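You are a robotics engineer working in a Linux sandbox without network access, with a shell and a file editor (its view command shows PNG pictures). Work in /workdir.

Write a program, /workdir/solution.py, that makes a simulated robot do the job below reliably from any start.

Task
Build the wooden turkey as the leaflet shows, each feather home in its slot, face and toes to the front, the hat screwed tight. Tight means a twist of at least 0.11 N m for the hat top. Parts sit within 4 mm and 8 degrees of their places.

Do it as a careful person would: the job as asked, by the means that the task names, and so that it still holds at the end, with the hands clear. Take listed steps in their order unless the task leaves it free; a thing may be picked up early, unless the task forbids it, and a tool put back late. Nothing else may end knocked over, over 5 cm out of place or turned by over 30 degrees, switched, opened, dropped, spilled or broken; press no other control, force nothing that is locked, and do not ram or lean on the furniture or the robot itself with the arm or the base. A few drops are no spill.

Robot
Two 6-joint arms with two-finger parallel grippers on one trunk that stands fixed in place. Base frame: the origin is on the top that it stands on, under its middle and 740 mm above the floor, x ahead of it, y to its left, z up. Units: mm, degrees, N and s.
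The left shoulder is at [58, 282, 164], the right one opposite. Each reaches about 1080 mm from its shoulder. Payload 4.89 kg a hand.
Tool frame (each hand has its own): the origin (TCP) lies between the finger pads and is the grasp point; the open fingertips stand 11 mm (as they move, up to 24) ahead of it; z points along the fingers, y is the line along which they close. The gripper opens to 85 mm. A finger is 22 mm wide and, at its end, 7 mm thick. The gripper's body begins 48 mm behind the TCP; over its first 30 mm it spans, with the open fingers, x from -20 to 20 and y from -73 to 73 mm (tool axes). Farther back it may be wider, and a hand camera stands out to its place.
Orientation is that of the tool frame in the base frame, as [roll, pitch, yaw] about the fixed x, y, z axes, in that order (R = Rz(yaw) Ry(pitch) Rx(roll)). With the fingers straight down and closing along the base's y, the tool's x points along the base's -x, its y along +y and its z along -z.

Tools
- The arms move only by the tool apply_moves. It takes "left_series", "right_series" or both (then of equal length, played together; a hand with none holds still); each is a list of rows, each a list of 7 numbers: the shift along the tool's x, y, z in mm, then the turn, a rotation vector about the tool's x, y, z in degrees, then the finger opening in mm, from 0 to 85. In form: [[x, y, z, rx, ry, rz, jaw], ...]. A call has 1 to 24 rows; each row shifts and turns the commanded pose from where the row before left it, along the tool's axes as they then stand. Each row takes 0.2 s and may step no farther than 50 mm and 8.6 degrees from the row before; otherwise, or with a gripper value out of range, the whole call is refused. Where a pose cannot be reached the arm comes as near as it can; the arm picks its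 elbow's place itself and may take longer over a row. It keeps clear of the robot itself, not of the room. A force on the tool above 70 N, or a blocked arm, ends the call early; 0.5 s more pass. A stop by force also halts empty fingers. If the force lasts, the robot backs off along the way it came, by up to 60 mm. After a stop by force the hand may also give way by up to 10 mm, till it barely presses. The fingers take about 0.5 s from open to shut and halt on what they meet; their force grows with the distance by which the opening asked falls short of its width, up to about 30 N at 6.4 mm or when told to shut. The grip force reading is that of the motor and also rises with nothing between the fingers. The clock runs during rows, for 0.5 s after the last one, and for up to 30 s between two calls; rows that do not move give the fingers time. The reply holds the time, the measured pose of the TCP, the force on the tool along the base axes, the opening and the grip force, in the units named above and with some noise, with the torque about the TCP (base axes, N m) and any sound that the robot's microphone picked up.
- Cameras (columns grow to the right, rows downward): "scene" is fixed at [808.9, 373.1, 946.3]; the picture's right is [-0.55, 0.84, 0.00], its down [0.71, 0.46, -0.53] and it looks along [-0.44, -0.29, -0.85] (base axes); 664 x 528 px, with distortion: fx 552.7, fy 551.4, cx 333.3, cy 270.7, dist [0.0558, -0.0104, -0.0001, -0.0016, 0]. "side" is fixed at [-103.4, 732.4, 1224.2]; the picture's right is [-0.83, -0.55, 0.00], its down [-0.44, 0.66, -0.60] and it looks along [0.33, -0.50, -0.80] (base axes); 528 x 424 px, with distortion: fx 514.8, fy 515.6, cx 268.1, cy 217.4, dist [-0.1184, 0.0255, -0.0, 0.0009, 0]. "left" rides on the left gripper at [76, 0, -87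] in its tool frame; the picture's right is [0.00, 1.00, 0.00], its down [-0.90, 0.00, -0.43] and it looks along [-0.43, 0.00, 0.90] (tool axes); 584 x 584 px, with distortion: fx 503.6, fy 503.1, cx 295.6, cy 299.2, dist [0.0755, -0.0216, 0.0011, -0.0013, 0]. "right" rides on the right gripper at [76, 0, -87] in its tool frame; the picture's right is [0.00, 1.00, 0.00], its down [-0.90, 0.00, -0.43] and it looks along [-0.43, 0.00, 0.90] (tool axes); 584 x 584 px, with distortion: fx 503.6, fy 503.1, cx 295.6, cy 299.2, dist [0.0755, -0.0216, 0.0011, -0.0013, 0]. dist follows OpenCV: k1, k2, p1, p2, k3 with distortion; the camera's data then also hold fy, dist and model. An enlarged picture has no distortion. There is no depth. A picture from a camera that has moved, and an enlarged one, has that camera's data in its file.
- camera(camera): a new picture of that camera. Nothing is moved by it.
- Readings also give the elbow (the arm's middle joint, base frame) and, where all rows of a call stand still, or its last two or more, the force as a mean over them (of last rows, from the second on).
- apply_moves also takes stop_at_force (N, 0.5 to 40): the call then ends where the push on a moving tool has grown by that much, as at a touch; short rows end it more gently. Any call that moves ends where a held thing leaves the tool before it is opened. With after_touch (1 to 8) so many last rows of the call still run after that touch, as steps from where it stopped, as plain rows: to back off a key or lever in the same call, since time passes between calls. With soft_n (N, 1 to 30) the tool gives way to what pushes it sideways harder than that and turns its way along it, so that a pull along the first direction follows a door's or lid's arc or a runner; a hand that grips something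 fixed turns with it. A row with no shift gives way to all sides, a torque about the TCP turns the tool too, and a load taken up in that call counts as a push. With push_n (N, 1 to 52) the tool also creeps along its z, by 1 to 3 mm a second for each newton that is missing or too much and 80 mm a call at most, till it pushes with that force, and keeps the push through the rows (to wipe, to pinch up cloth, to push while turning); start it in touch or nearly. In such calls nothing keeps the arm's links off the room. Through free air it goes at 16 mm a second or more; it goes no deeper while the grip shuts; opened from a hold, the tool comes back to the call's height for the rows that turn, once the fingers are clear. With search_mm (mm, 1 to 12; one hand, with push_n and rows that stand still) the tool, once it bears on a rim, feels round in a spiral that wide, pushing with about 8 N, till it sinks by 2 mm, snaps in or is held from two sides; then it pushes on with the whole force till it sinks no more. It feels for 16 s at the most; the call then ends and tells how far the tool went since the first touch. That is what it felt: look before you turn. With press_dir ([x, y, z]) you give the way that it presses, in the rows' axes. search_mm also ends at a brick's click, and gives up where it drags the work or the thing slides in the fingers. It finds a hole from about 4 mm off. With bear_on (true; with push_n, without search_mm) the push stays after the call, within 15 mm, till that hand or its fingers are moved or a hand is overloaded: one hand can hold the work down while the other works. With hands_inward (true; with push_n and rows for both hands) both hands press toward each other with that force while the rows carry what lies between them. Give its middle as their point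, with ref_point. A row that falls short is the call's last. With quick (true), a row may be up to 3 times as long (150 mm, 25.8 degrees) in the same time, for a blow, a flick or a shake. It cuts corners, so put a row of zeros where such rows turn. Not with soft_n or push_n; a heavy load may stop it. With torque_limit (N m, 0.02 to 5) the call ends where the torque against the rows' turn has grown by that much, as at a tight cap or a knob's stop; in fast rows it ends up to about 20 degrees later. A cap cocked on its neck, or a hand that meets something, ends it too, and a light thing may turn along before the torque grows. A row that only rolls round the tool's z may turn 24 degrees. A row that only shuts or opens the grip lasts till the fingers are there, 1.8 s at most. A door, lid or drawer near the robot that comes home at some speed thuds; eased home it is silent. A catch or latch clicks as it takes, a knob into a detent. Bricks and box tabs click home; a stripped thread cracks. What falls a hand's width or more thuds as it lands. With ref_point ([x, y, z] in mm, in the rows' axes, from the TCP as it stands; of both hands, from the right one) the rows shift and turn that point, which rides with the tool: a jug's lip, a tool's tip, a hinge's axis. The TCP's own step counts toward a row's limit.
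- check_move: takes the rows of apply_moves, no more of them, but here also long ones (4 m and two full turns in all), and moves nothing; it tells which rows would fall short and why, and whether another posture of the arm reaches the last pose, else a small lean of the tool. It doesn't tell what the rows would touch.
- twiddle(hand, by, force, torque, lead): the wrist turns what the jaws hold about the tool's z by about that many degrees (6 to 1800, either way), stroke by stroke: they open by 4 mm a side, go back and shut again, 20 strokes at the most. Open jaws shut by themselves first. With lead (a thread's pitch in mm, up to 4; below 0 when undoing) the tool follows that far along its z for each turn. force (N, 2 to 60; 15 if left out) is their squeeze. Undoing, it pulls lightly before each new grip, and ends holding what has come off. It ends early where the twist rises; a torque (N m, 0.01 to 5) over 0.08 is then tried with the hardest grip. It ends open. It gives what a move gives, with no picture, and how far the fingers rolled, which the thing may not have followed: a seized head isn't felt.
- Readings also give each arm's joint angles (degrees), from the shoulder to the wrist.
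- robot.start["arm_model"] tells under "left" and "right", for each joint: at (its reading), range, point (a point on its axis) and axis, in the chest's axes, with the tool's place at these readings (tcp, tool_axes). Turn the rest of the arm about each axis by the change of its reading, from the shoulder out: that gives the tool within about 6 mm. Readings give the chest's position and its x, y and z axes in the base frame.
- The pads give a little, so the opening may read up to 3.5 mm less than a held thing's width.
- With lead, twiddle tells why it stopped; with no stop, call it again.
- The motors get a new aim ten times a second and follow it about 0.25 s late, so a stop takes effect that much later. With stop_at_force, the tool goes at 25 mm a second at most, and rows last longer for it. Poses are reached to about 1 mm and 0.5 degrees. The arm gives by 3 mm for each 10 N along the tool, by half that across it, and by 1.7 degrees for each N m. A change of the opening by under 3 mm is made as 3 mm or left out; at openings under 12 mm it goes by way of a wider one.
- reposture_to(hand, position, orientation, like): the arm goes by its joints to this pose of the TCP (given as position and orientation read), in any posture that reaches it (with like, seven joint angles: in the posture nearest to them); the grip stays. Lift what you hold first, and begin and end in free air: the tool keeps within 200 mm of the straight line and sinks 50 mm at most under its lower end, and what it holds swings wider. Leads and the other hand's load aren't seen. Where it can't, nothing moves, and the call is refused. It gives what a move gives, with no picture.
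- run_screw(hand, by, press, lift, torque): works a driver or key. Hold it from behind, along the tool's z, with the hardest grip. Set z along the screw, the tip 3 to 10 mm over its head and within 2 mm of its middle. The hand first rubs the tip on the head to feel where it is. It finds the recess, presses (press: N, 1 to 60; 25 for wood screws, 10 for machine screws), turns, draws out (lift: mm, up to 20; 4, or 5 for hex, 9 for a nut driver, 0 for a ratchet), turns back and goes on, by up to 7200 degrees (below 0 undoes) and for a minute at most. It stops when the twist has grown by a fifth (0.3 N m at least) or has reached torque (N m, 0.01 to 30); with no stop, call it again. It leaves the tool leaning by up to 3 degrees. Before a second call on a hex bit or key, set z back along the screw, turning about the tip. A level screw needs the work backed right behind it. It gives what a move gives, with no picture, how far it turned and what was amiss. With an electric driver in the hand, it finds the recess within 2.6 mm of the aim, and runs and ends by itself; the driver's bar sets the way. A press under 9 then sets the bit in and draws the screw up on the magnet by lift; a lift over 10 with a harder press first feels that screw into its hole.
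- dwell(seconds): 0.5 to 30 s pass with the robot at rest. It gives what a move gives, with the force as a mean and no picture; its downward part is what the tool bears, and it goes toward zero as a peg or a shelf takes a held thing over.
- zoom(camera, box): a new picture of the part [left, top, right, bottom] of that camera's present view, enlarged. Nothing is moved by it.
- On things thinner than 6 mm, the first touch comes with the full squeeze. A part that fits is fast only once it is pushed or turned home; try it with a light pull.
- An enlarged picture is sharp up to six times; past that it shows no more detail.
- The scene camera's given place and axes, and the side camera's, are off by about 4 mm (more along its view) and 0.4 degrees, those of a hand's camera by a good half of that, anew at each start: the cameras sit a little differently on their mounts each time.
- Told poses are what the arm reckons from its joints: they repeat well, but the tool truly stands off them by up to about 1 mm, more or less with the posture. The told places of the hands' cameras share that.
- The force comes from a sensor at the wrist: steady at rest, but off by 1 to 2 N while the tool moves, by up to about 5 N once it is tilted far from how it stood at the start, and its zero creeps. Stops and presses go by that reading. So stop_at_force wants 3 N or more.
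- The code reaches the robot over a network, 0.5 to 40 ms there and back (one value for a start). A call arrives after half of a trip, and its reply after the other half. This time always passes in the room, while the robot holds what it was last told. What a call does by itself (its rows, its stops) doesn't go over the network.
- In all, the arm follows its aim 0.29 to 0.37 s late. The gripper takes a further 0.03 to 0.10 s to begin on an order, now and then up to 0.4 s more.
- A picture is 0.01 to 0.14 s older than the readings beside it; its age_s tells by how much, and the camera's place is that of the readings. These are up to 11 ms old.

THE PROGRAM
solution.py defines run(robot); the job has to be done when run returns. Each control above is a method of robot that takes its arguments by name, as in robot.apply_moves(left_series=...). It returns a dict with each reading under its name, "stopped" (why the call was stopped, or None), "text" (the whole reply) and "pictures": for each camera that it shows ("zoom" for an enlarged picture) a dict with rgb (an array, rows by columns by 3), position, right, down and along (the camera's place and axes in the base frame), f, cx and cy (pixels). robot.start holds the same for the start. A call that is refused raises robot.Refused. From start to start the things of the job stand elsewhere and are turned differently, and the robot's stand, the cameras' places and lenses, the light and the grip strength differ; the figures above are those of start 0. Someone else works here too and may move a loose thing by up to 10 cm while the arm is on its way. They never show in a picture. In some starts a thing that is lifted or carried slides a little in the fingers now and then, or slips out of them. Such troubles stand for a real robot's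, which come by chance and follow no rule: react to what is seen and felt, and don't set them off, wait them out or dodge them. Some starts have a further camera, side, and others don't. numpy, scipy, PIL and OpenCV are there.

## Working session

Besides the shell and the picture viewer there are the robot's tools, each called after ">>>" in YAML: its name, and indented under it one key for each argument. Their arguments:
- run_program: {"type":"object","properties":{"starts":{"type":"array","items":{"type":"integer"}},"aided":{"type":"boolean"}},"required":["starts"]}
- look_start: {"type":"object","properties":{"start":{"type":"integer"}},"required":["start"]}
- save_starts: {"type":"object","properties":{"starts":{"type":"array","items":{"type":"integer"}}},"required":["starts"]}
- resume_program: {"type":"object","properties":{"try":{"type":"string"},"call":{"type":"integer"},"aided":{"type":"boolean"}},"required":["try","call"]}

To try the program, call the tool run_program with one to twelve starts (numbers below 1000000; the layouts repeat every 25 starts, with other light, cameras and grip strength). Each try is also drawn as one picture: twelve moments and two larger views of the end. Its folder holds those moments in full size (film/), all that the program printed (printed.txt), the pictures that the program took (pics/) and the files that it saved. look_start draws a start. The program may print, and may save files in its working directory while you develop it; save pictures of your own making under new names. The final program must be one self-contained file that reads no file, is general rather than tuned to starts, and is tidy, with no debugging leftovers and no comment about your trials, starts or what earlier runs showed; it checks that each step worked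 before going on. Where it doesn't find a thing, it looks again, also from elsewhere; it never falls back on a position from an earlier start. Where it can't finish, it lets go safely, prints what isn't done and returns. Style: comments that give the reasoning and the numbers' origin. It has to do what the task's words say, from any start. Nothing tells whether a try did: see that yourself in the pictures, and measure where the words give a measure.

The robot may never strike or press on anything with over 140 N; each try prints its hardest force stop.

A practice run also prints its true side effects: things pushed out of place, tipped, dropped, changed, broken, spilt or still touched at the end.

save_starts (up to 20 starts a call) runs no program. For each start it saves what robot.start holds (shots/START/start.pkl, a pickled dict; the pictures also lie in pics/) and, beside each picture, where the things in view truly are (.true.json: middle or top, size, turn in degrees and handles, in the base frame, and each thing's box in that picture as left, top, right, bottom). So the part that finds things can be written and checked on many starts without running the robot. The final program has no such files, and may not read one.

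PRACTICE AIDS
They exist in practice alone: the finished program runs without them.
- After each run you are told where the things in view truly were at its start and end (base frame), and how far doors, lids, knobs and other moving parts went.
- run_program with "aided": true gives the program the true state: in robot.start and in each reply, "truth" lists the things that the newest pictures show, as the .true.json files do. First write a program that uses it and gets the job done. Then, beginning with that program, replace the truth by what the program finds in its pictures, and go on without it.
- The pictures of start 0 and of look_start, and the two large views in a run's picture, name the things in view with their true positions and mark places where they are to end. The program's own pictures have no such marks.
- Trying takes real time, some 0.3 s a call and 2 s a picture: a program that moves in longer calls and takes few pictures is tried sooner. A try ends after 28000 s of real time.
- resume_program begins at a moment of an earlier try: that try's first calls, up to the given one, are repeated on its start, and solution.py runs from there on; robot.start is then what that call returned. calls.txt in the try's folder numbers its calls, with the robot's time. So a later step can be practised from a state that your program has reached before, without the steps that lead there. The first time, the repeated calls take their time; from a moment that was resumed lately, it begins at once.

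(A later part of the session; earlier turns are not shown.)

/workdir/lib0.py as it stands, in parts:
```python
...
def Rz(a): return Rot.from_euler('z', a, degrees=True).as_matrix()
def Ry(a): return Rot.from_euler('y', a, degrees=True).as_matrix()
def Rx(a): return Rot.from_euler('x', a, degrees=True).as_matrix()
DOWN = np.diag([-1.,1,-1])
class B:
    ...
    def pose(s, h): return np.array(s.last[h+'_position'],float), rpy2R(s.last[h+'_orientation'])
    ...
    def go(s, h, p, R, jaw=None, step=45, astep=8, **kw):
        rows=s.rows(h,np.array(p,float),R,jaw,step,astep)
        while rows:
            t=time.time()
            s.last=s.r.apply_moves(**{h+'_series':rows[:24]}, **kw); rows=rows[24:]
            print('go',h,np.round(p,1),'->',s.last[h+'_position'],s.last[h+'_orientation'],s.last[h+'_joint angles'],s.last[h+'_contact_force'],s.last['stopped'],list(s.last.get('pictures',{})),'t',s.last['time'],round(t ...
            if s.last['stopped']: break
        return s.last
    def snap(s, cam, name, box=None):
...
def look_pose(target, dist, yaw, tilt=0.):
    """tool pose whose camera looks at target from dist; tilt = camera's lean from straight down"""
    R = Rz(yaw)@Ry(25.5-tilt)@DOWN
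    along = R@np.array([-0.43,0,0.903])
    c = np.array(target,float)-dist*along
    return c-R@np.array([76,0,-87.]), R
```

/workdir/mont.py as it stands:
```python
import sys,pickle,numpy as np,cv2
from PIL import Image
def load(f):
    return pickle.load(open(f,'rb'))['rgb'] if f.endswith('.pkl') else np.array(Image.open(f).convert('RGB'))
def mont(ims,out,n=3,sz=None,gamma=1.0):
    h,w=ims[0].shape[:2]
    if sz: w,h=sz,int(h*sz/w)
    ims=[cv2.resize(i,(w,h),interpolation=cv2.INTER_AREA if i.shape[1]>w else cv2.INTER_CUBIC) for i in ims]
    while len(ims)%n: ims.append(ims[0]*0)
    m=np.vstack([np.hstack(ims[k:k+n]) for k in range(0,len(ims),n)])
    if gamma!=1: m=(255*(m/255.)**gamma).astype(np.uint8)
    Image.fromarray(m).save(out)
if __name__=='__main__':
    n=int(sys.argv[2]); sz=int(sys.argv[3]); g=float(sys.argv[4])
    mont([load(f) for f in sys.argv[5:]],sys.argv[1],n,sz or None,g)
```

View /workdir/v/a.png

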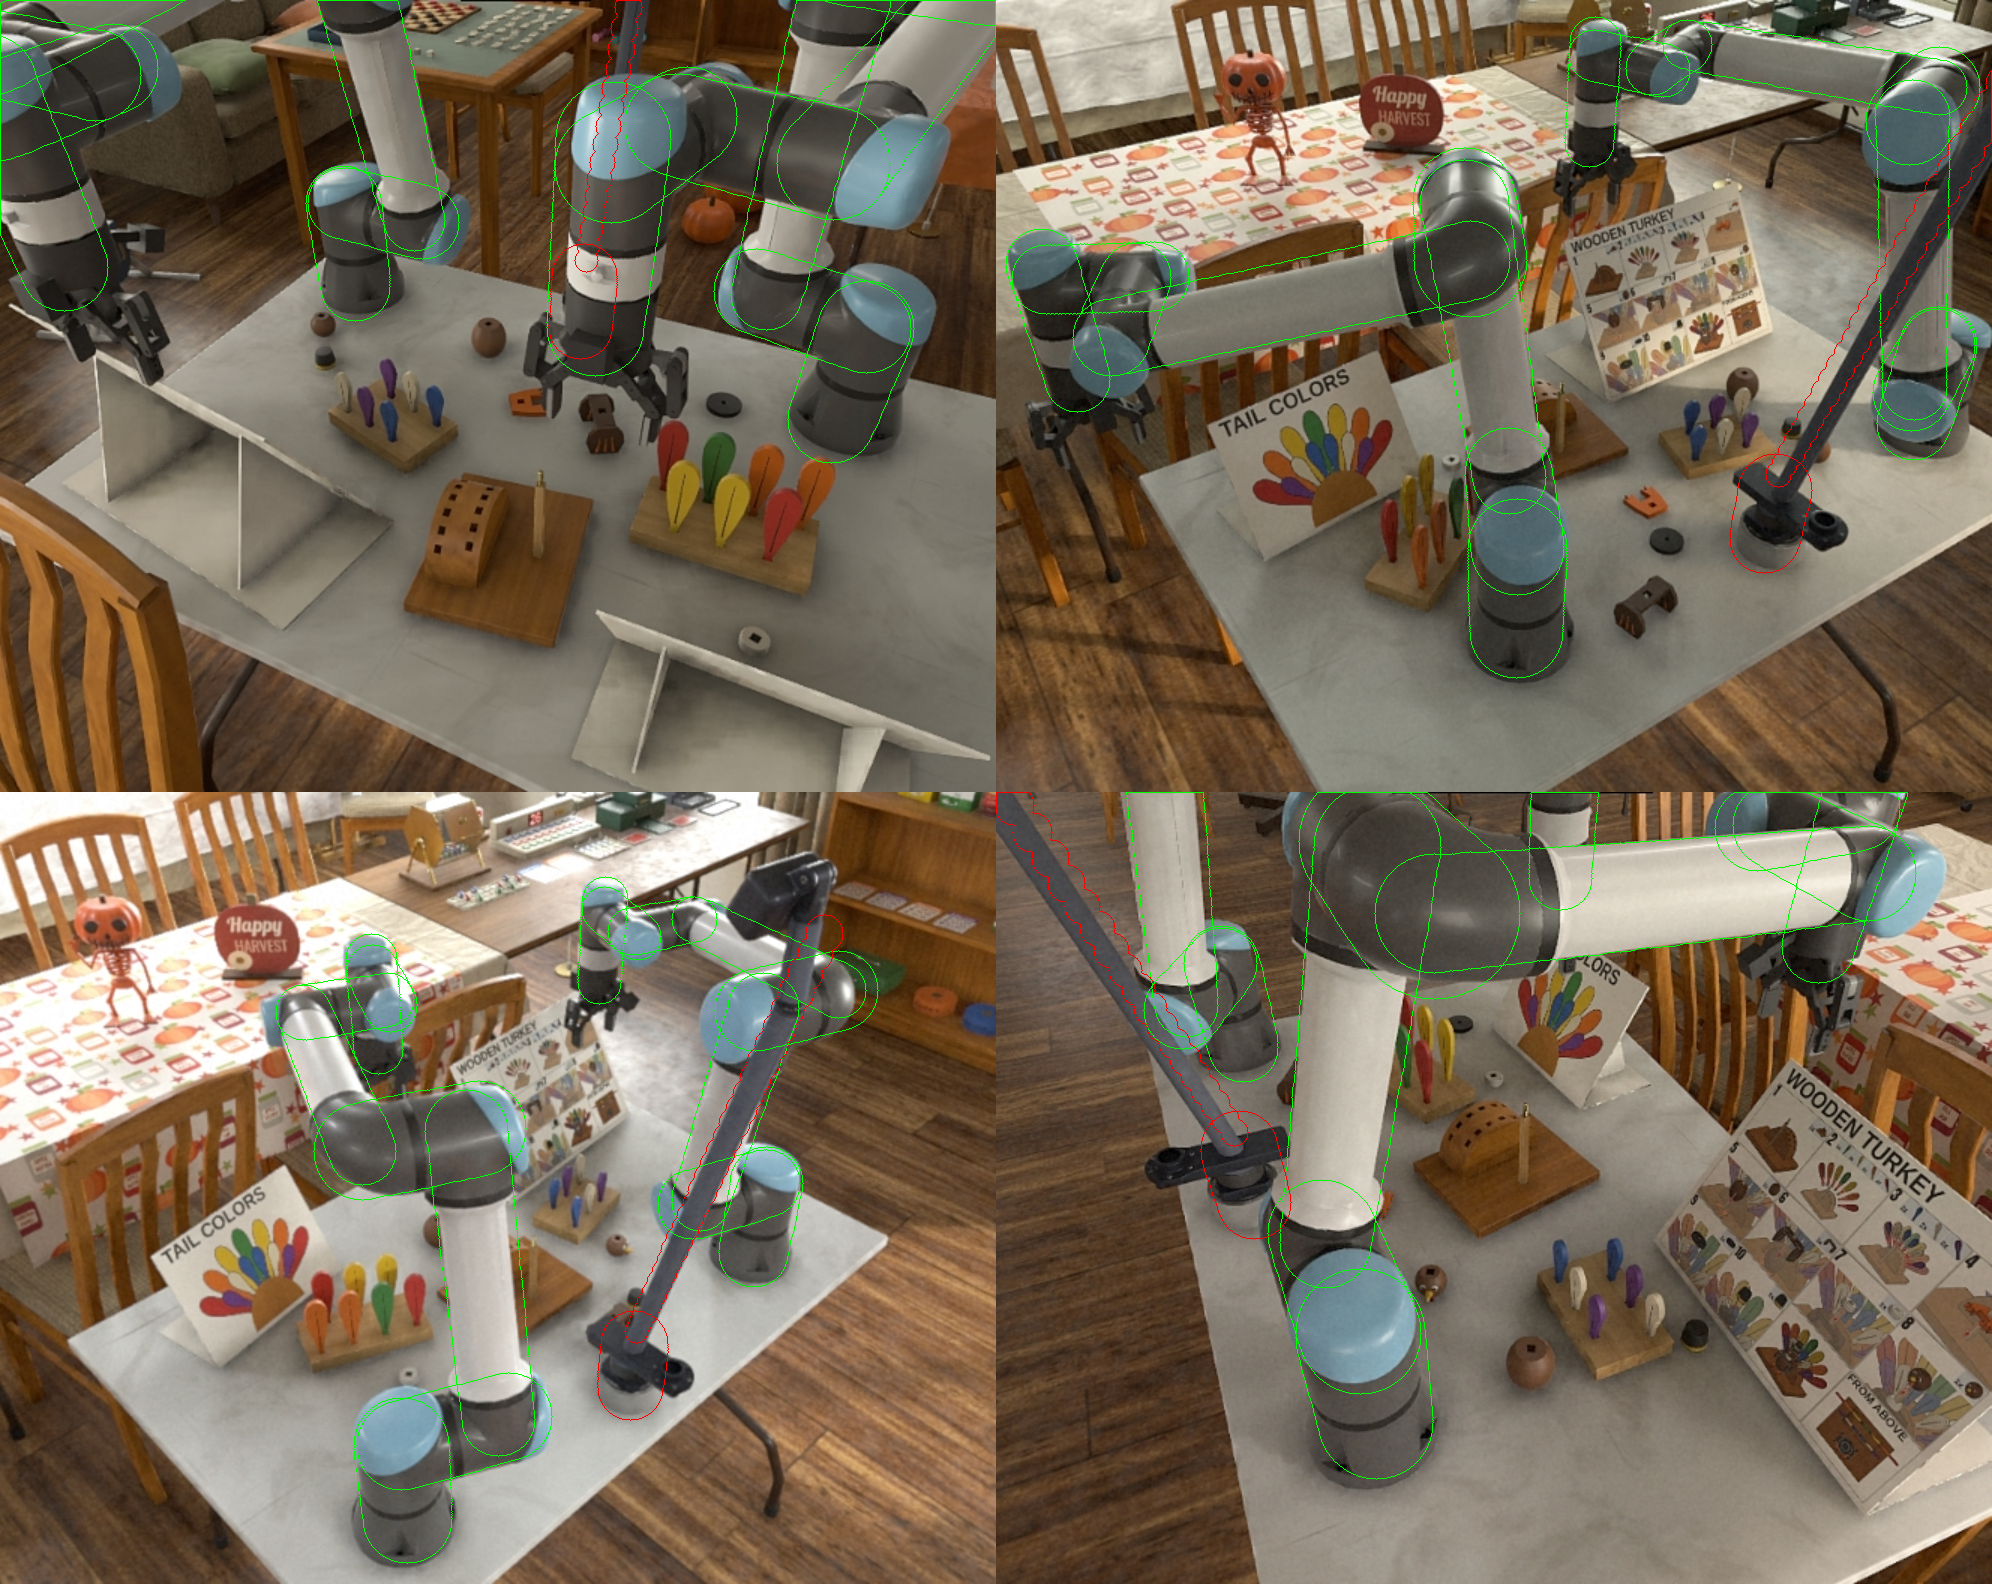

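```bash
cd /workdir; cat >> lib0.py <<'EOF'
MIR=np.diag([1.,-1,1])
def fk(h,q):
    q1,q2,q3,q4,q5,q6=q
    A=Rz(-q1); base=np.array([60,420,164.])
    sh=base+A@[0,-138,0]
    U=A@Ry(q2); e0=sh+U@[0,0,425]; e1=e0+A@[0,131,0]
    F=U@Ry(q3); w0=e1+F@[0,0,392]; w1=w0+A@[0,-127,0]
    W=F@Ry(-q4); w2=w1+W@[100,0,0]
    T=W@Rx(q5-90)@Rz(q6)@DOWN
    tcp=w2+T[:,2]*242
    P=np.array([base,sh,e0,e1,w0,w1,w2,tcp])
    if h=='right': P=P@MIR; T=MIR@T@MIR
    return P,T
def ik(h,p,T):
    p=np.array(p,float)
    if h=='right': p=MIR@p; T=MIR@T@MIR
    w=p-242*T[:,2]-[60,420,164]
    r2=w[0]**2+w[1]**2-134**2
    if r2<0: return None
    d=math.sqrt(r2); a=math.atan2(w[1],w[0])-math.atan2(-134,d)
    M=Rz(np.degrees(a)).T@T@DOWN
    ph=-math.asin(M[1,2]); th=math.atan2(M[0,2],M[2,2]); q6=math.atan2(M[1,0],M[1,1])
    x=d-100*math.cos(th); z=w[2]+100*math.sin(th)
    c=(x*x+z*z-425**2-392**2)/(2*425*392)
    if abs(c)>1: return None
    q3=math.acos(c); q2=math.atan2(x,z)-math.atan2(392*math.sin(q3),425+392*c)
    return np.degrees([-a,q2,q3,q2+q3-th,ph+np.pi/2,q6])
def jq(b,h): j=b.last[h+'_joint angles']; return np.array([j[0],j[1],j[3],j[4],j[5],j[6]])
def jgo(b,h,p,R,jaw=None):
    """joint-space line"""
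    if jaw is not None: b.jaw[h]=jaw
    q1=ik(h,p,R); assert q1 is not None and abs(q1[5])<174, q1
    q0=ik(h,*b.pose(h))
    for n in range(1,200):
        ps=[fk(h,q0+(q1-q0)*i/n) for i in range(n+1)]
        rows=[]
        for (Pa,Ra),(Pb,Rb) in zip(ps,ps[1:]):
            rows.append([float(v) for v in list(Ra.T@(Pb[-1]-Pa[-1]))+list(np.degrees(Rot.from_matrix(Ra.T@Rb).as_rotvec()))+[b.jaw[h]]])
        a=np.array(rows)
        if np.linalg.norm(a[:,:3],axis=1).max()<48 and np.linalg.norm(a[:,3:6],axis=1).max()<8.4: break
    while rows:
        b.last=b.r.apply_moves(**{h+'_series':rows[:24]}); rows=rows[24:]
        if b.last['stopped']: print('STOPPED',b.last['stopped']); break
    b.last=b.r.dwell(seconds=0.6)
    print('jgo',h,np.round(p,1),np.round(b.pose(h)[0]-p,2),np.round(np.degrees(Rot.from_matrix(R.T@b.pose(h)[1]).as_rotvec()),2),b.last[h+'_joint angles'],b.last[h+'_contact_force'])
def zoom_at(b,h,X,half,name):
    p,R=b.pose(h); c=p+R@[76,0,-87.]; v=R.T@(np.array(X,float)-c)
    z=v@[-0.43,0,0.903]; u=295.6+503.6*v[1]/z; w=299.2+503.6*(v@[-0.903,0,-0.43])/z; r=max(48,503.6*half/z)
    u=min(max(u,r),584-r); w=min(max(w,r),584-r)
    return b.snap(h,name,[int(u-r),int(w-r),int(u+r),int(w+r)])
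EOF
cat lib0.py > solution.py; cat >> solution.py <<'EOF'
def run(robot):
    b=B(robot)
    jgo(b,'left',[535,166,380],DOWN)
    jgo(b,'left',[330,100,380],DOWN)
    # does the commanded pose carry over?
    b.last=robot.apply_moves(left_series=[[40,0,0,0,0,0,85]]*3); print(b.pose('left')[0])
    b.last=robot.apply_moves(left_series=[[0,0,0,0,0,0,85]]*3); print(b.pose('left')[0])
    for i in range(3): b.last=robot.dwell(seconds=0.5); print(b.pose('left')[0])
    print(b.last['text'])
    for i in range(5):
        b.last=robot.apply_moves(left_series=[[-0.2,0,0,0,0,0,85]]); print(b.pose('left')[0])
    for i,(yaw,tilt) in enumerate([(0,0),(0,35),(-90,0),(-90,35),(-150,35),(90,35),(-45,45)]):
        p,R=look_pose([230,20,70],300 if tilt<40 else 400,yaw,tilt)
        jgo(b,'left',p,R)
        b.snap('left',f'st{i}')
        zoom_at(b,'left',[235,20,70],80,f'hub{i}')
        zoom_at(b,'left',[150,20,150],30,f'post{i}')
        if i in(0,2): zoom_at(b,'left',[235,20,85],32,f'slot{i}')
EOF
```

```text
(no output)
```

>>> run_program:
  starts: [3]

```text
start 3: the program ran to its end; ended at 45 s after 52 calls; force stops 0; side effects: none; picture: runs/005_start3/film.png
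truly, at the start (base frame, mm): turkey stand middle [190.0, 20.0, 81.0], turned -90.0 degrees; red feather middle [275.0, 169.0, 75.0], turned -88.0 degrees; orange feather middle [271.0, 337.0, 75.0], turned -88.0 degrees; yellow feather middle [337.0, 255.0, 75.0], turned -88.0 degrees; green feather middle [274.0, 225.0, 75.0], turned -88.0 degrees; yellow feather middle [338.0, 199.0, 75.0], turned -88.0 degrees; orange feather middle [272.0, 281.0, 75.0], turned -88.0 degrees; red feather middle [336.0, 311.0, 75.0], turned -88.0 degrees; purple feather middle [328.0, -201.0, 51.0], turned -89.0 degrees; cream feather middle [264.0, -178.0, 51.0], turned -89.0 degrees; blue feather middle [327.0, -153.0, 51.0], turned -89.0 degrees; blue feather middle [263.0, -130.0, 51.0], turned -89.0 degrees; cream feather middle [329.0, -249.0, 51.0], turned -89.0 degrees; purple feather middle [265.0, -226.0, 51.0], turned -89.0 degrees; orange feet middle [-5.0, 137.0, 5.0], turned -5.0 degrees; turkey body middle [194.0, -263.0, 28.0], turned 171.0 degrees
truly, at the end (base frame, mm): turkey stand middle [190.0, 20.0, 81.0], turned -90.0 degrees; red feather middle [275.0, 169.0, 75.0], turned -88.0 degrees; orange feather middle [271.0, 337.0, 75.0], turned -88.0 degrees; yellow feather middle [337.0, 255.0, 75.0], turned -88.0 degrees; green feather middle [274.0, 225.0, 75.0], turned -88.0 degrees; yellow feather middle [338.0, 199.0, 75.0], turned -88.0 degrees; orange feather middle [272.0, 281.0, 75.0], turned -88.0 degrees; red feather middle [336.0, 311.0, 75.0], turned -88.0 degrees; purple feather middle [328.0, -201.0, 51.0], turned -89.0 degrees; cream feather middle [264.0, -178.0, 51.0], turned -89.0 degrees; blue feather middle [327.0, -153.0, 51.0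], turned -89.0 degrees; blue feather middle [263.0, -130.0, 51.0], turned -89.0 degrees; cream feather middle [329.0, -249.0, 51.0], turned -89.0 degrees; purple feather middle [265.0, -226.0, 51.0], turned -89.0 degrees; orange feet middle [-5.0, 137.0, 5.0], turned -5.0 degrees; turkey body middle [194.0, -263.0, 28.0], turned 171.0 degrees
jgo left [535 166 380] [ 0.  -0.1  0.3] [ 0. -0. -0.] [13.7, 4.2, 0.0, 80.7, 84.9, 90.0, 13.7] [0.0, 0.0, -0.3]
jgo left [330 100 380] [ 0.1  0.3 -0.1] [ 0. -0. -0.] [31.1, -12.7, 0.0, 96.3, 83.7, 90.0, 31.1] [0.2, 0.0, 0.4]
[209.9 100.7 379.3]
[210.1 100.5 379.2]
[210.1 100.5 379.2]
[210.1 100.5 379.2]
[210.1 100.5 379.2]
time: 10.7
left_position: [210.1, 100.5, 379.2]
left_orientation: [180.0, 0.0, 180.0]
left_contact_force: [0.5, 0.1, 0.4]
left_mean force: [0.48, 0.02, 0.45]
left_torque: [-0.01, 0.08, 0.0]
left_grip_width: 85.1
left_gripper_force: 0.2
left_joint angles: [42.5, -22.1, 0.0, 102.7, 80.6, 90.0, 42.5]
left_elbow: [-63.1, 523.0, 558.0]
right_position: [653.3, -281.7, 272.0]
right_orientation: [-180.0, 0.0, 180.0]
right_contact_force: [-0.2, -0.3, -0.1]
right_mean force: [-0.2, 0.02, -0.01]
right_torque: [0.04, -0.03, 0.0]
right_grip_width: 85.1
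right_gripper_force: 0.0
right_joint angles: [0.4, 14.6, 0.0, 84.4, 99.0, 90.0, 0.4]
right_elbow: [167.0, -411.9, 575.1]
chest position: [-0.1, -0.1, 164.1]
chest axes: [[1.0, 0.0, 0.0], [0.0, 1.0, 0.0], [0.0, 0.0, 1.0]]
head pan, tilt: [-0.7, 64.9]
[210.1 100.5 379.2]
[210.1 100.5 379.2]
[211.2 100.4 379.4]
[211.2 100.4 379.4]
[211.2 100.4 379.4]
jgo left [261.3  20.  258.8] [0.07 0.   0.4 ] [ 0.24 -0.   -0.09] [37.1, 0.8, 0.0, 100.4, 80.5, 74.8, 34.5] [-0.3, 0.5, 1.5]
snap st0 0.88
snap hub0 0.75
snap post0 0.69
snap slot0 0.57
jgo left [147.4  20.  242.6] [0.03 0.6  0.77] [0.13 0.1  0.2 ] [63.7, -13.5, 0.0, 118.7, 109.5, 98.3, 63.1] [0.8, -0.1, -0.1]
snap st1 0.73
snap hub1 0.8
snap post1 0.76
jgo left [230.  -11.3 258.8] [ 0.3  -0.57 -0.8 ] [-0.06  0.3  -0.09] [58.7, 9.3, 0.0, 90.9, 77.8, 103.1, -28.6] [-1.0, 0.3, 0.2]
snap st2 0.78
snap hub2 0.84
snap post2 0.76
snap slot2 0.76
jgo left [230.  102.6 242.6] [-0.3   0.37 -0.33] [0. 0. 0.] [34.1, -26.3, 0.0, 127.1, 106.1, 82.1, -55.5] [0.7, -0.3, 1.0]
snap st3 0.9
snap hub3 0.67
snap post3 0.76
jgo left [301.6  61.3 242.6] [-0.06 -0.01  0.17] [-0.05 -0.2  -0.3 ] [32.8, -8.7, 0.0, 112.7, 99.6, 81.3, -117.2] [-0.1, 0.3, 0.5]
snap st4 0.89
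snap hub4 0.84
snap post4 0.71
jgo left [230.  -62.6 242.6] [-0.9   0.53 -0.23] [ 0.37 -0.1   0.39] [58.1, 7.0, 0.0, 96.4, 95.5, 95.4, 148.1] [0.1, 0.1, 0.5]
snap st5 0.73
snap hub5 0.66
snap post5 0.73
jgo left [101.3 148.7 296.4] [-0.09 -0.31  0.17] [ 0.27 -0.   -0.38] [55.3, -48.2, 0.0, 131.7, 102.7, 93.1, 10.1] [0.7, -0.4, 0.1]
snap st6 1.04
snap hub6 0.88
snap post6 0.74
```

```bash
cd /workdir; R=runs/005_start3; python3 mont.py v/a.png 3 0 0.7 $R/slot0.pkl $R/slot2.pkl $R/hub0.pkl $R/post0.pkl $R/post1.pkl $R/post6.pkl
```

```text
(no output)
```

View /workdir/v/a.png

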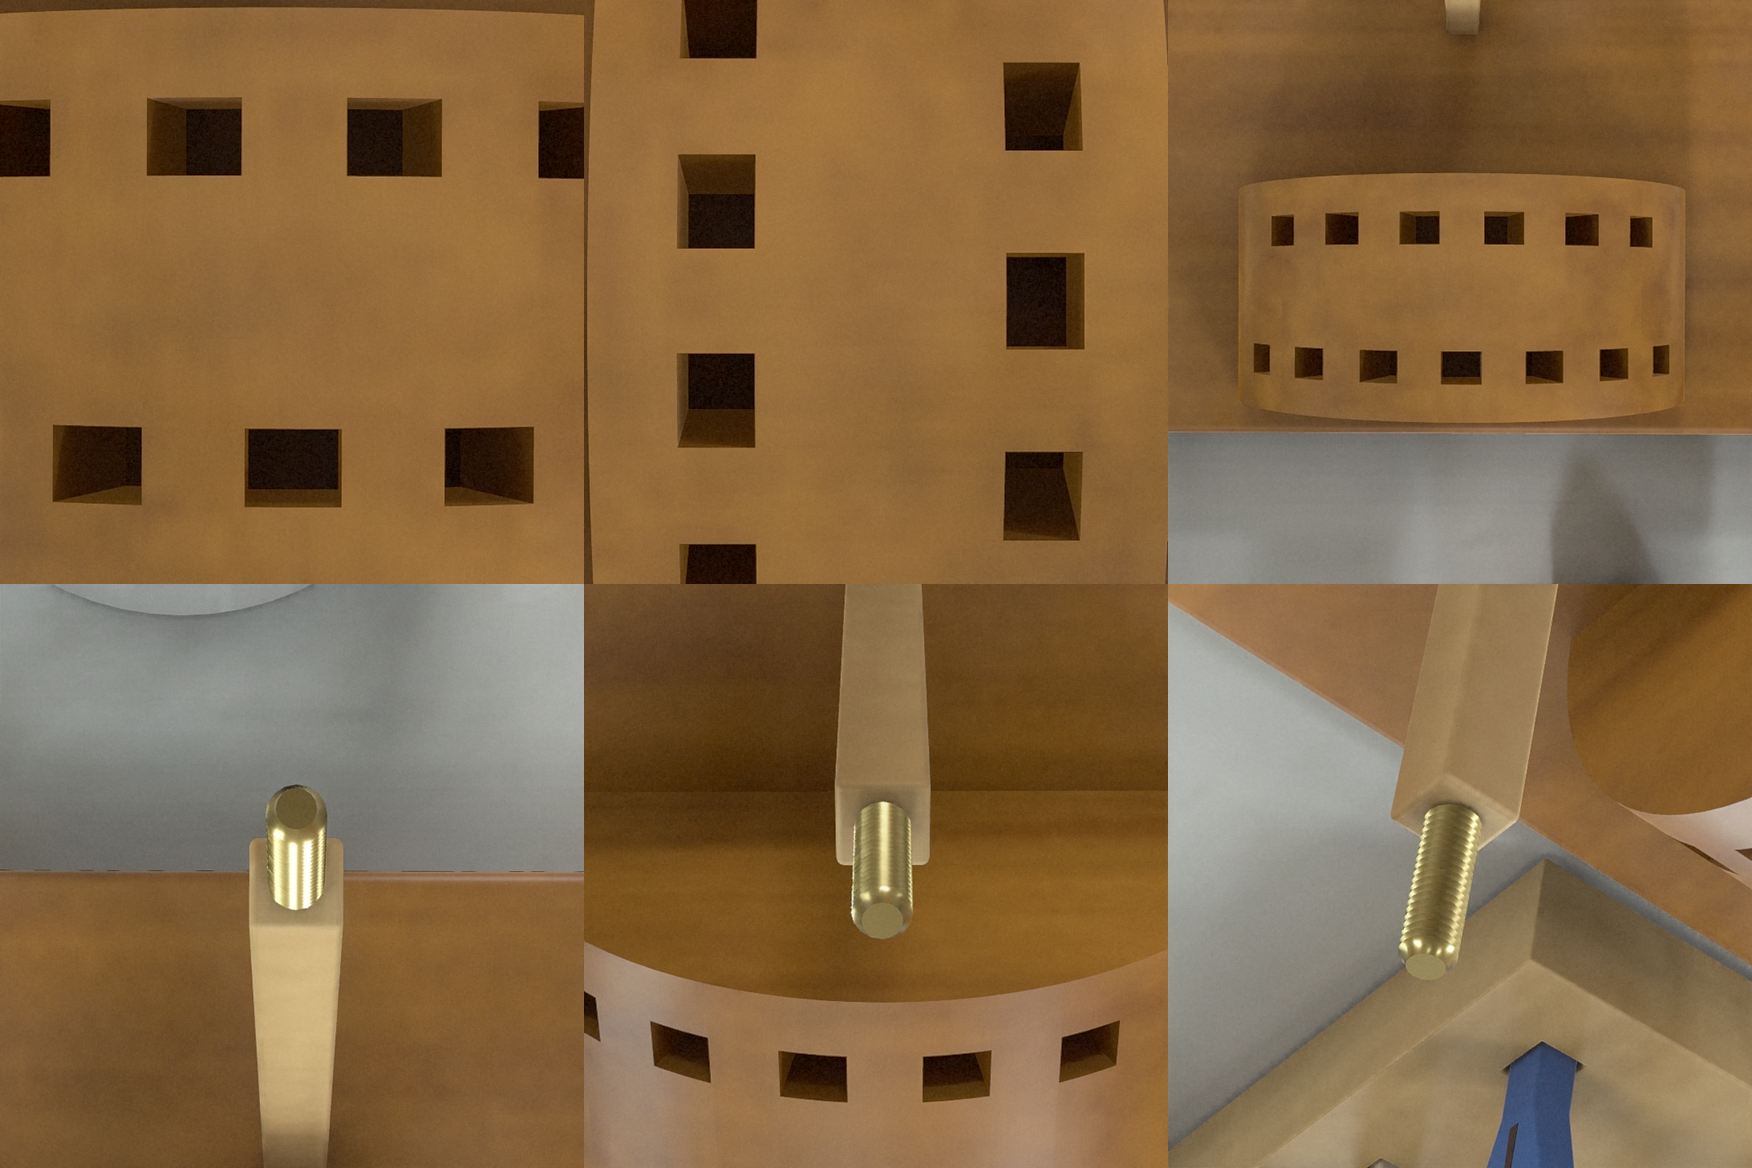

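```bash
cd /workdir; cat lib0.py > solution.py; cat >> solution.py <<'EOF'
def run(robot):
    b=B(robot)
    jgo(b,'left',[535,166,380],DOWN)
    jgo(b,'right',[653,-282,380],DOWN)
    jgo(b,'right',[400,-282,380],DOWN)
    jgo(b,'left',[330,200,380],DOWN)
    # fine positioning
    for ax in range(3):
        out=[]; p0,R0=b.pose('left'); c=0
        for d in [0.4]*6+[-0.4]*8+[1.5,-1.5,1.5,-1.5,3,-3]:
            row=[0]*6+[85]; row[ax]=d; c+=d
            b.last=robot.apply_moves(left_series=[row,[0]*6+[85]]); out.append((round(c,1),np.round(R0.T@(b.pose('left')[0]-p0),1).tolist()))
        print(ax,out)
    for hand,other,pos,yaw,top,name in [('left','right',[275,169],-88,142,'long'),('right','left',[263,-130],91,95,'short')]:
        sg=1 if hand=='left' else -1
        R=Rz(yaw)@DOWN
        jgo(b,other,[350,-sg*350,380],DOWN)
        jgo(b,hand,pos+[top+80],R,jaw=30)
        b.snap(hand,name+'_hover')
        jgo(b,hand,pos+[top-5],R)
        b.snap(hand,name+'_pre')
        b.jaw[hand]=0
        b.last=robot.apply_moves(**{hand+'_series':[[0]*7]}); print(b.last['text'])
        for k in range(6):
            b.last=robot.apply_moves(**{hand+'_series':[[0,0,-2,0,0,0,0],[0]*7,[0]*7]}); print(b.last[hand+'_position'],b.last[hand+'_contact_force'],b.last[hand+'_grip_width'],b.last[hand+'_gripper_force'])
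        b.go(hand,pos+[top+60],R)
        jgo(b,hand,[300,sg*100,400],DOWN)
        b.snap(hand,name+'_held')
        p,_=b.pose(hand); L=top-7
        zoom_at(b,hand,p-[0,0,L/2-15],30,name+'_heldz')
        zoom_at(b,hand,p-[0,0,L-5],10,name+'_heldtip')
        q,R2=look_pose(p-[0,0,40],330,sg*90,85)
        jgo(b,other,q,R2)
        b.snap(other,name+'_face')
        zoom_at(b,other,p-[0,0,L/2-5],L/2+10,name+'_facez')
        zoom_at(b,other,p-[0,0,L-25],30,name+'_facetip')
        zoom_at(b,other,p+[0,0,40],90,name+'_gripx')
        jgo(b,hand,[300,sg*100,400],Rz(-sg*90)@DOWN)
        zoom_at(b,other,p-[0,0,L-25],30,name+'_edgetip')
        zoom_at(b,other,p+[0,0,40],90,name+'_gripy')
        jgo(b,other,[350,-sg*350,380],DOWN)
EOF
```

```text
(no output)
```

>>> run_program:
  starts: [3]

```text
start 3: the program ran to its end; ended at 150 s after 134 calls; force stops 0; side effects: turkey long is still touched; turkey short is still touched; picture: runs/006_start3/film.png
truly, at the start (base frame, mm): turkey stand middle [190.0, 20.0, 81.0], turned -90.0 degrees; red feather middle [275.0, 169.0, 75.0], turned -88.0 degrees; orange feather middle [271.0, 337.0, 75.0], turned -88.0 degrees; yellow feather middle [337.0, 255.0, 75.0], turned -88.0 degrees; green feather middle [274.0, 225.0, 75.0], turned -88.0 degrees; yellow feather middle [338.0, 199.0, 75.0], turned -88.0 degrees; orange feather middle [272.0, 281.0, 75.0], turned -88.0 degrees; red feather middle [336.0, 311.0, 75.0], turned -88.0 degrees; purple feather middle [328.0, -201.0, 51.0], turned -89.0 degrees; cream feather middle [264.0, -178.0, 51.0], turned -89.0 degrees; blue feather middle [327.0, -153.0, 51.0], turned -89.0 degrees; blue feather middle [263.0, -130.0, 51.0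], turned -89.0 degrees; cream feather middle [329.0, -249.0, 51.0], turned -89.0 degrees; purple feather middle [265.0, -226.0, 51.0], turned -89.0 degrees; orange feet middle [-5.0, 137.0, 5.0], turned -5.0 degrees; turkey body middle [194.0, -263.0, 28.0], turned 171.0 degrees
truly, at the end (base frame, mm): turkey stand middle [190.0, 20.0, 81.0], turned -90.0 degrees; red feather middle [349.0, 349.0, 317.0], turned 0.0 degrees; orange feather middle [271.0, 337.0, 75.0], turned -88.0 degrees; yellow feather middle [337.0, 255.0, 75.0], turned -88.0 degrees; green feather middle [274.0, 225.0, 75.0], turned -88.0 degrees; yellow feather middle [338.0, 199.0, 75.0], turned -88.0 degrees; orange feather middle [272.0, 281.0, 75.0], turned -88.0 degrees; red feather middle [336.0, 311.0, 75.0], turned -88.0 degrees; purple feather middle [328.0, -201.0, 51.0], turned -89.0 degrees; cream feather middle [264.0, -178.0, 51.0], turned -89.0 degrees; blue feather middle [327.0, -153.0, 51.0], turned -89.0 degrees; blue feather middle [301.0, -99.0, 362.0], turned -90.0 degrees; cream feather middle [329.0, -249.0, 51.0], turned -89.0 degrees; purple feather middle [265.0, -226.0, 51.0], turned -89.0 degrees; orange feet middle [-5.0, 137.0, 5.0], turned -5.0 degrees; turkey body middle [194.0, -263.0, 28.0], turned 171.0 degrees
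.3 0.1] [-0.   0.  -0.2] [-13.0, -30.3, 0.0, 106.8, 76.5, 90.1, -13.2] [0.5, 0.3, -0.7]
jgo left [350 350 380] [-0.6  0.1 -0.3] [0.1 0.3 0.2] [-13.2, -30.3, 0.0, 106.8, 76.2, 90.0, -13.4] [0.1, -0.2, 0.2]
jgo right [ 263 -130  175] [0.6 0.6 0.4] [ 0.  -0.1  0.3] [32.7, -18.4, 0.0, 130.9, 112.5, 89.9, -58.0] [0.3, -0.7, 0.0]
snap short_hover 0.94
jgo right [ 263 -130   90] [-0.2 -0.8 -0.1] [-0.  -0.1 -0.2] [32.6, -10.1, 0.0, 139.9, 129.7, 89.9, -58.6] [1.0, 0.2, 0.3]
snap short_pre 0.84
time: 123.2
left_position: [349.4, 350.1, 379.7]
left_orientation: [-179.9, -0.3, 179.8]
left_contact_force: [0.3, -0.1, 0.3]
left_mean force: [0.07, -0.09, 0.27]
left_torque: [0.01, 0.02, 0.02]
left_grip_width: 8.0
left_gripper_force: 32.4
left_joint angles: [-13.2, -30.3, 0.0, 106.8, 76.2, 90.0, -13.4]
left_elbow: [-147.0, 364.1, 531.0]
right_position: [262.7, -130.8, 90.0]
right_orientation: [-180.0, 0.1, -88.8]
right_contact_force: [0.3, 0.1, 0.1]
right_mean force: [0.65, 0.04, 0.25]
right_torque: [-0.02, 0.05, 0.0]
right_grip_width: 8.0
right_gripper_force: 33.0
right_joint angles: [32.6, -10.2, 0.0, 139.9, 129.7, 89.9, -58.6]
right_elbow: [-7.0, -454.2, 582.1]
right joints allow a turn about the tool's z of: [230.0, -110.0]
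chest position: [-0.1, -0.1, 164.1]
chest axes: [[1.0, 0.0, 0.0], [0.0, 1.0, 0.0], [0.0, 0.0, 1.0]]
head pan, tilt: [-0.7, 64.9]
[263.0, -130.8, 92.0] [0.1, -0.3, -0.4] 8.0 33.0
[263.0, -130.2, 93.6] [0.1, -0.3, 0.1] 8.0 32.9
[262.9, -130.2, 95.6] [-0.2, 0.4, -0.5] 8.0 32.6
[263.0, -130.3, 97.6] [0.1, 0.3, -0.5] 8.0 32.8
[263.2, -130.3, 99.7] [-0.4, -0.8, -0.2] 8.0 32.3
[263.0, -130.1, 101.6] [-0.1, -0.3, -0.5] 8.0 32.9
go right [ 263 -130  155] -> [262.9, -130.3, 155.5] [-180.0, 0.1, -88.8] [32.7, -17.1, 0.0, 133.2, 116.2, 89.9, -58.5] [0.5, -0.7, -0.1] None [] t 132.1 1.42
jgo right [ 300 -100  400] [ 0.1  1.3 -0.6] [0.2 0.2 0.2] [33.7, -14.6, 0.0, 94.8, 80.0, 90.0, 33.9] [-0.2, -0.2, -0.2]
snap short_held 1.06
snap short_heldz 0.88
snap short_heldtip 0.93
jgo left [300.1 116.5 409.7] [ 1.1   0.46 -0.9 ] [-0.2  0.2  0. ] [-9.7, -38.1, 0.0, 119.2, 65.6, 32.0, -108.2] [1.9, -0.4, 0.9]
snap short_face 1.28
snap short_facez 1.0
snap short_facetip 1.03
snap short_gripx 0.88
jgo right [ 300 -100  400] [0.8 0.  0.7] [0.1 0.2 0.1] [33.6, -14.8, 0.0, 94.8, 80.0, 90.2, -56.3] [-0.1, -0.6, -0.8]
snap short_edgetip 0.9
snap short_gripy 0.89
jgo left [350 350 380] [ 0.  -0.9  0.5] [ 0.  -0.  -0.1] [-12.9, -30.3, 0.0, 106.8, 76.5, 90.0, -12.8] [-0.1, 0.1, 0.1]
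```

```bash
cd /workdir; R=runs/006_start3; grep -E '^[012] \[' $R/printed.txt; python3 mont.py v/a.png 3 0 0.7 $R/long_facez.pkl $R/long_facetip.pkl $R/long_edgetip.pkl $R/short_facez.pkl $R/short_gripx.pkl $R/short_gripy.pkl;  python3 mont.py v/b.png 3 0 0.7 $R/long_hover.pkl $R/long_pre.pkl $R/long_held.pkl $R/long_heldz.pkl $R/long_heldtip.pkl $R/short_heldz.pkl
```

```text
0 [(0.4, [1.0, 0.0, -0.1]), (0.8, [0.9, 0.1, -0.1]), (1.2, [0.9, 0.1, -0.1]), (1.6, [1.8, 0.0, -0.1]), (2.0, [1.7, 0.0, -0.1]), (2.4, [3.1, -0.2, -0.1]), (2.0, [3.0, -0.2, -0.2]), (1.6, [1.9, 0.9, -0.2]), (1.2, [1.9, 0.9, -0.2]), (0.8, [0.8, 1.1, -0.0]), (0.4, [0.8, 1.1, -0.0]), (0.0, [0.8, 1.1, -0.0]), (-0.4, [-0.1, 1.2, -0.1]), (-0.8, [-0.1, 1.2, -0.1]), (0.7, [0.6, 1.1, 0.2]), (-0.8, [-0.3, 0.8, 0.3]), (0.7, [1.0, 0.9, -0.0]), (-0.8, [-0.4, 0.8, 0.2]), (2.2, [2.6, 0.9, 0.1]), (-0.8, [-0.4, 1.0, 0.3])]
1 [(0.4, [0.1, 0.0, -0.0]), (0.8, [0.1, 0.0, -0.0]), (1.2, [-0.1, 0.7, 0.1]), (1.6, [-0.1, 0.7, 0.1]), (2.0, [-0.2, 2.0, -0.2]), (2.4, [-0.2, 1.9, -0.3]), (2.0, [-0.2, 1.9, -0.2]), (1.6, [-0.0, 0.8, -0.0]), (1.2, [-0.0, 0.8, -0.0]), (0.8, [-0.0, 0.8, -0.0]), (0.4, [-0.2, -0.2, -0.1]), (0.0, [-0.1, -0.2, -0.1]), (-0.4, [-0.1, -1.1, 0.1]), (-0.8, [-0.1, -1.1, 0.1]), (0.7, [-0.1, -0.0, 0.1]), (-0.8, [0.1, -1.3, 0.0]), (0.7, [-0.2, -0.0, 0.2]), (-0.8, [0.0, -1.3, -0.1]), (2.2, [-0.0, 1.8, 0.2]), (-0.8, [0.1, -1.3, 0.1])]
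2 [(0.4, [-0.1, -0.0, 0.0]), (0.8, [-0.1, -0.0, 0.0]), (1.2, [-0.3, -0.2, 1.1]), (1.6, [-0.3, -0.2, 1.1]), (2.0, [-0.3, -0.2, 1.1]), (2.4, [-0.0, 0.1, 2.1]), (2.0, [-0.1, 0.1, 2.1]), (1.6, [-0.2, -0.1, 0.9]), (1.2, [-0.2, -0.1, 0.9]), (0.8, [-0.2, 0.1, -0.0]), (0.4, [-0.2, 0.1, -0.0]), (0.0, [-0.2, 0.1, -0.0]), (-0.4, [-0.1, -0.1, -1.2]), (-0.8, [-0.2, -0.1, -1.2]), (0.7, [-0.1, 0.2, 0.1]), (-0.8, [-0.2, -0.0, -0.8]), (0.7, [-0.1, -0.0, -0.1]), (-0.8, [0.0, -0.2, -0.8]), (2.2, [0.0, -0.2, 2.2]), (-0.8, [-0.1, -0.2, -1.1])]
```

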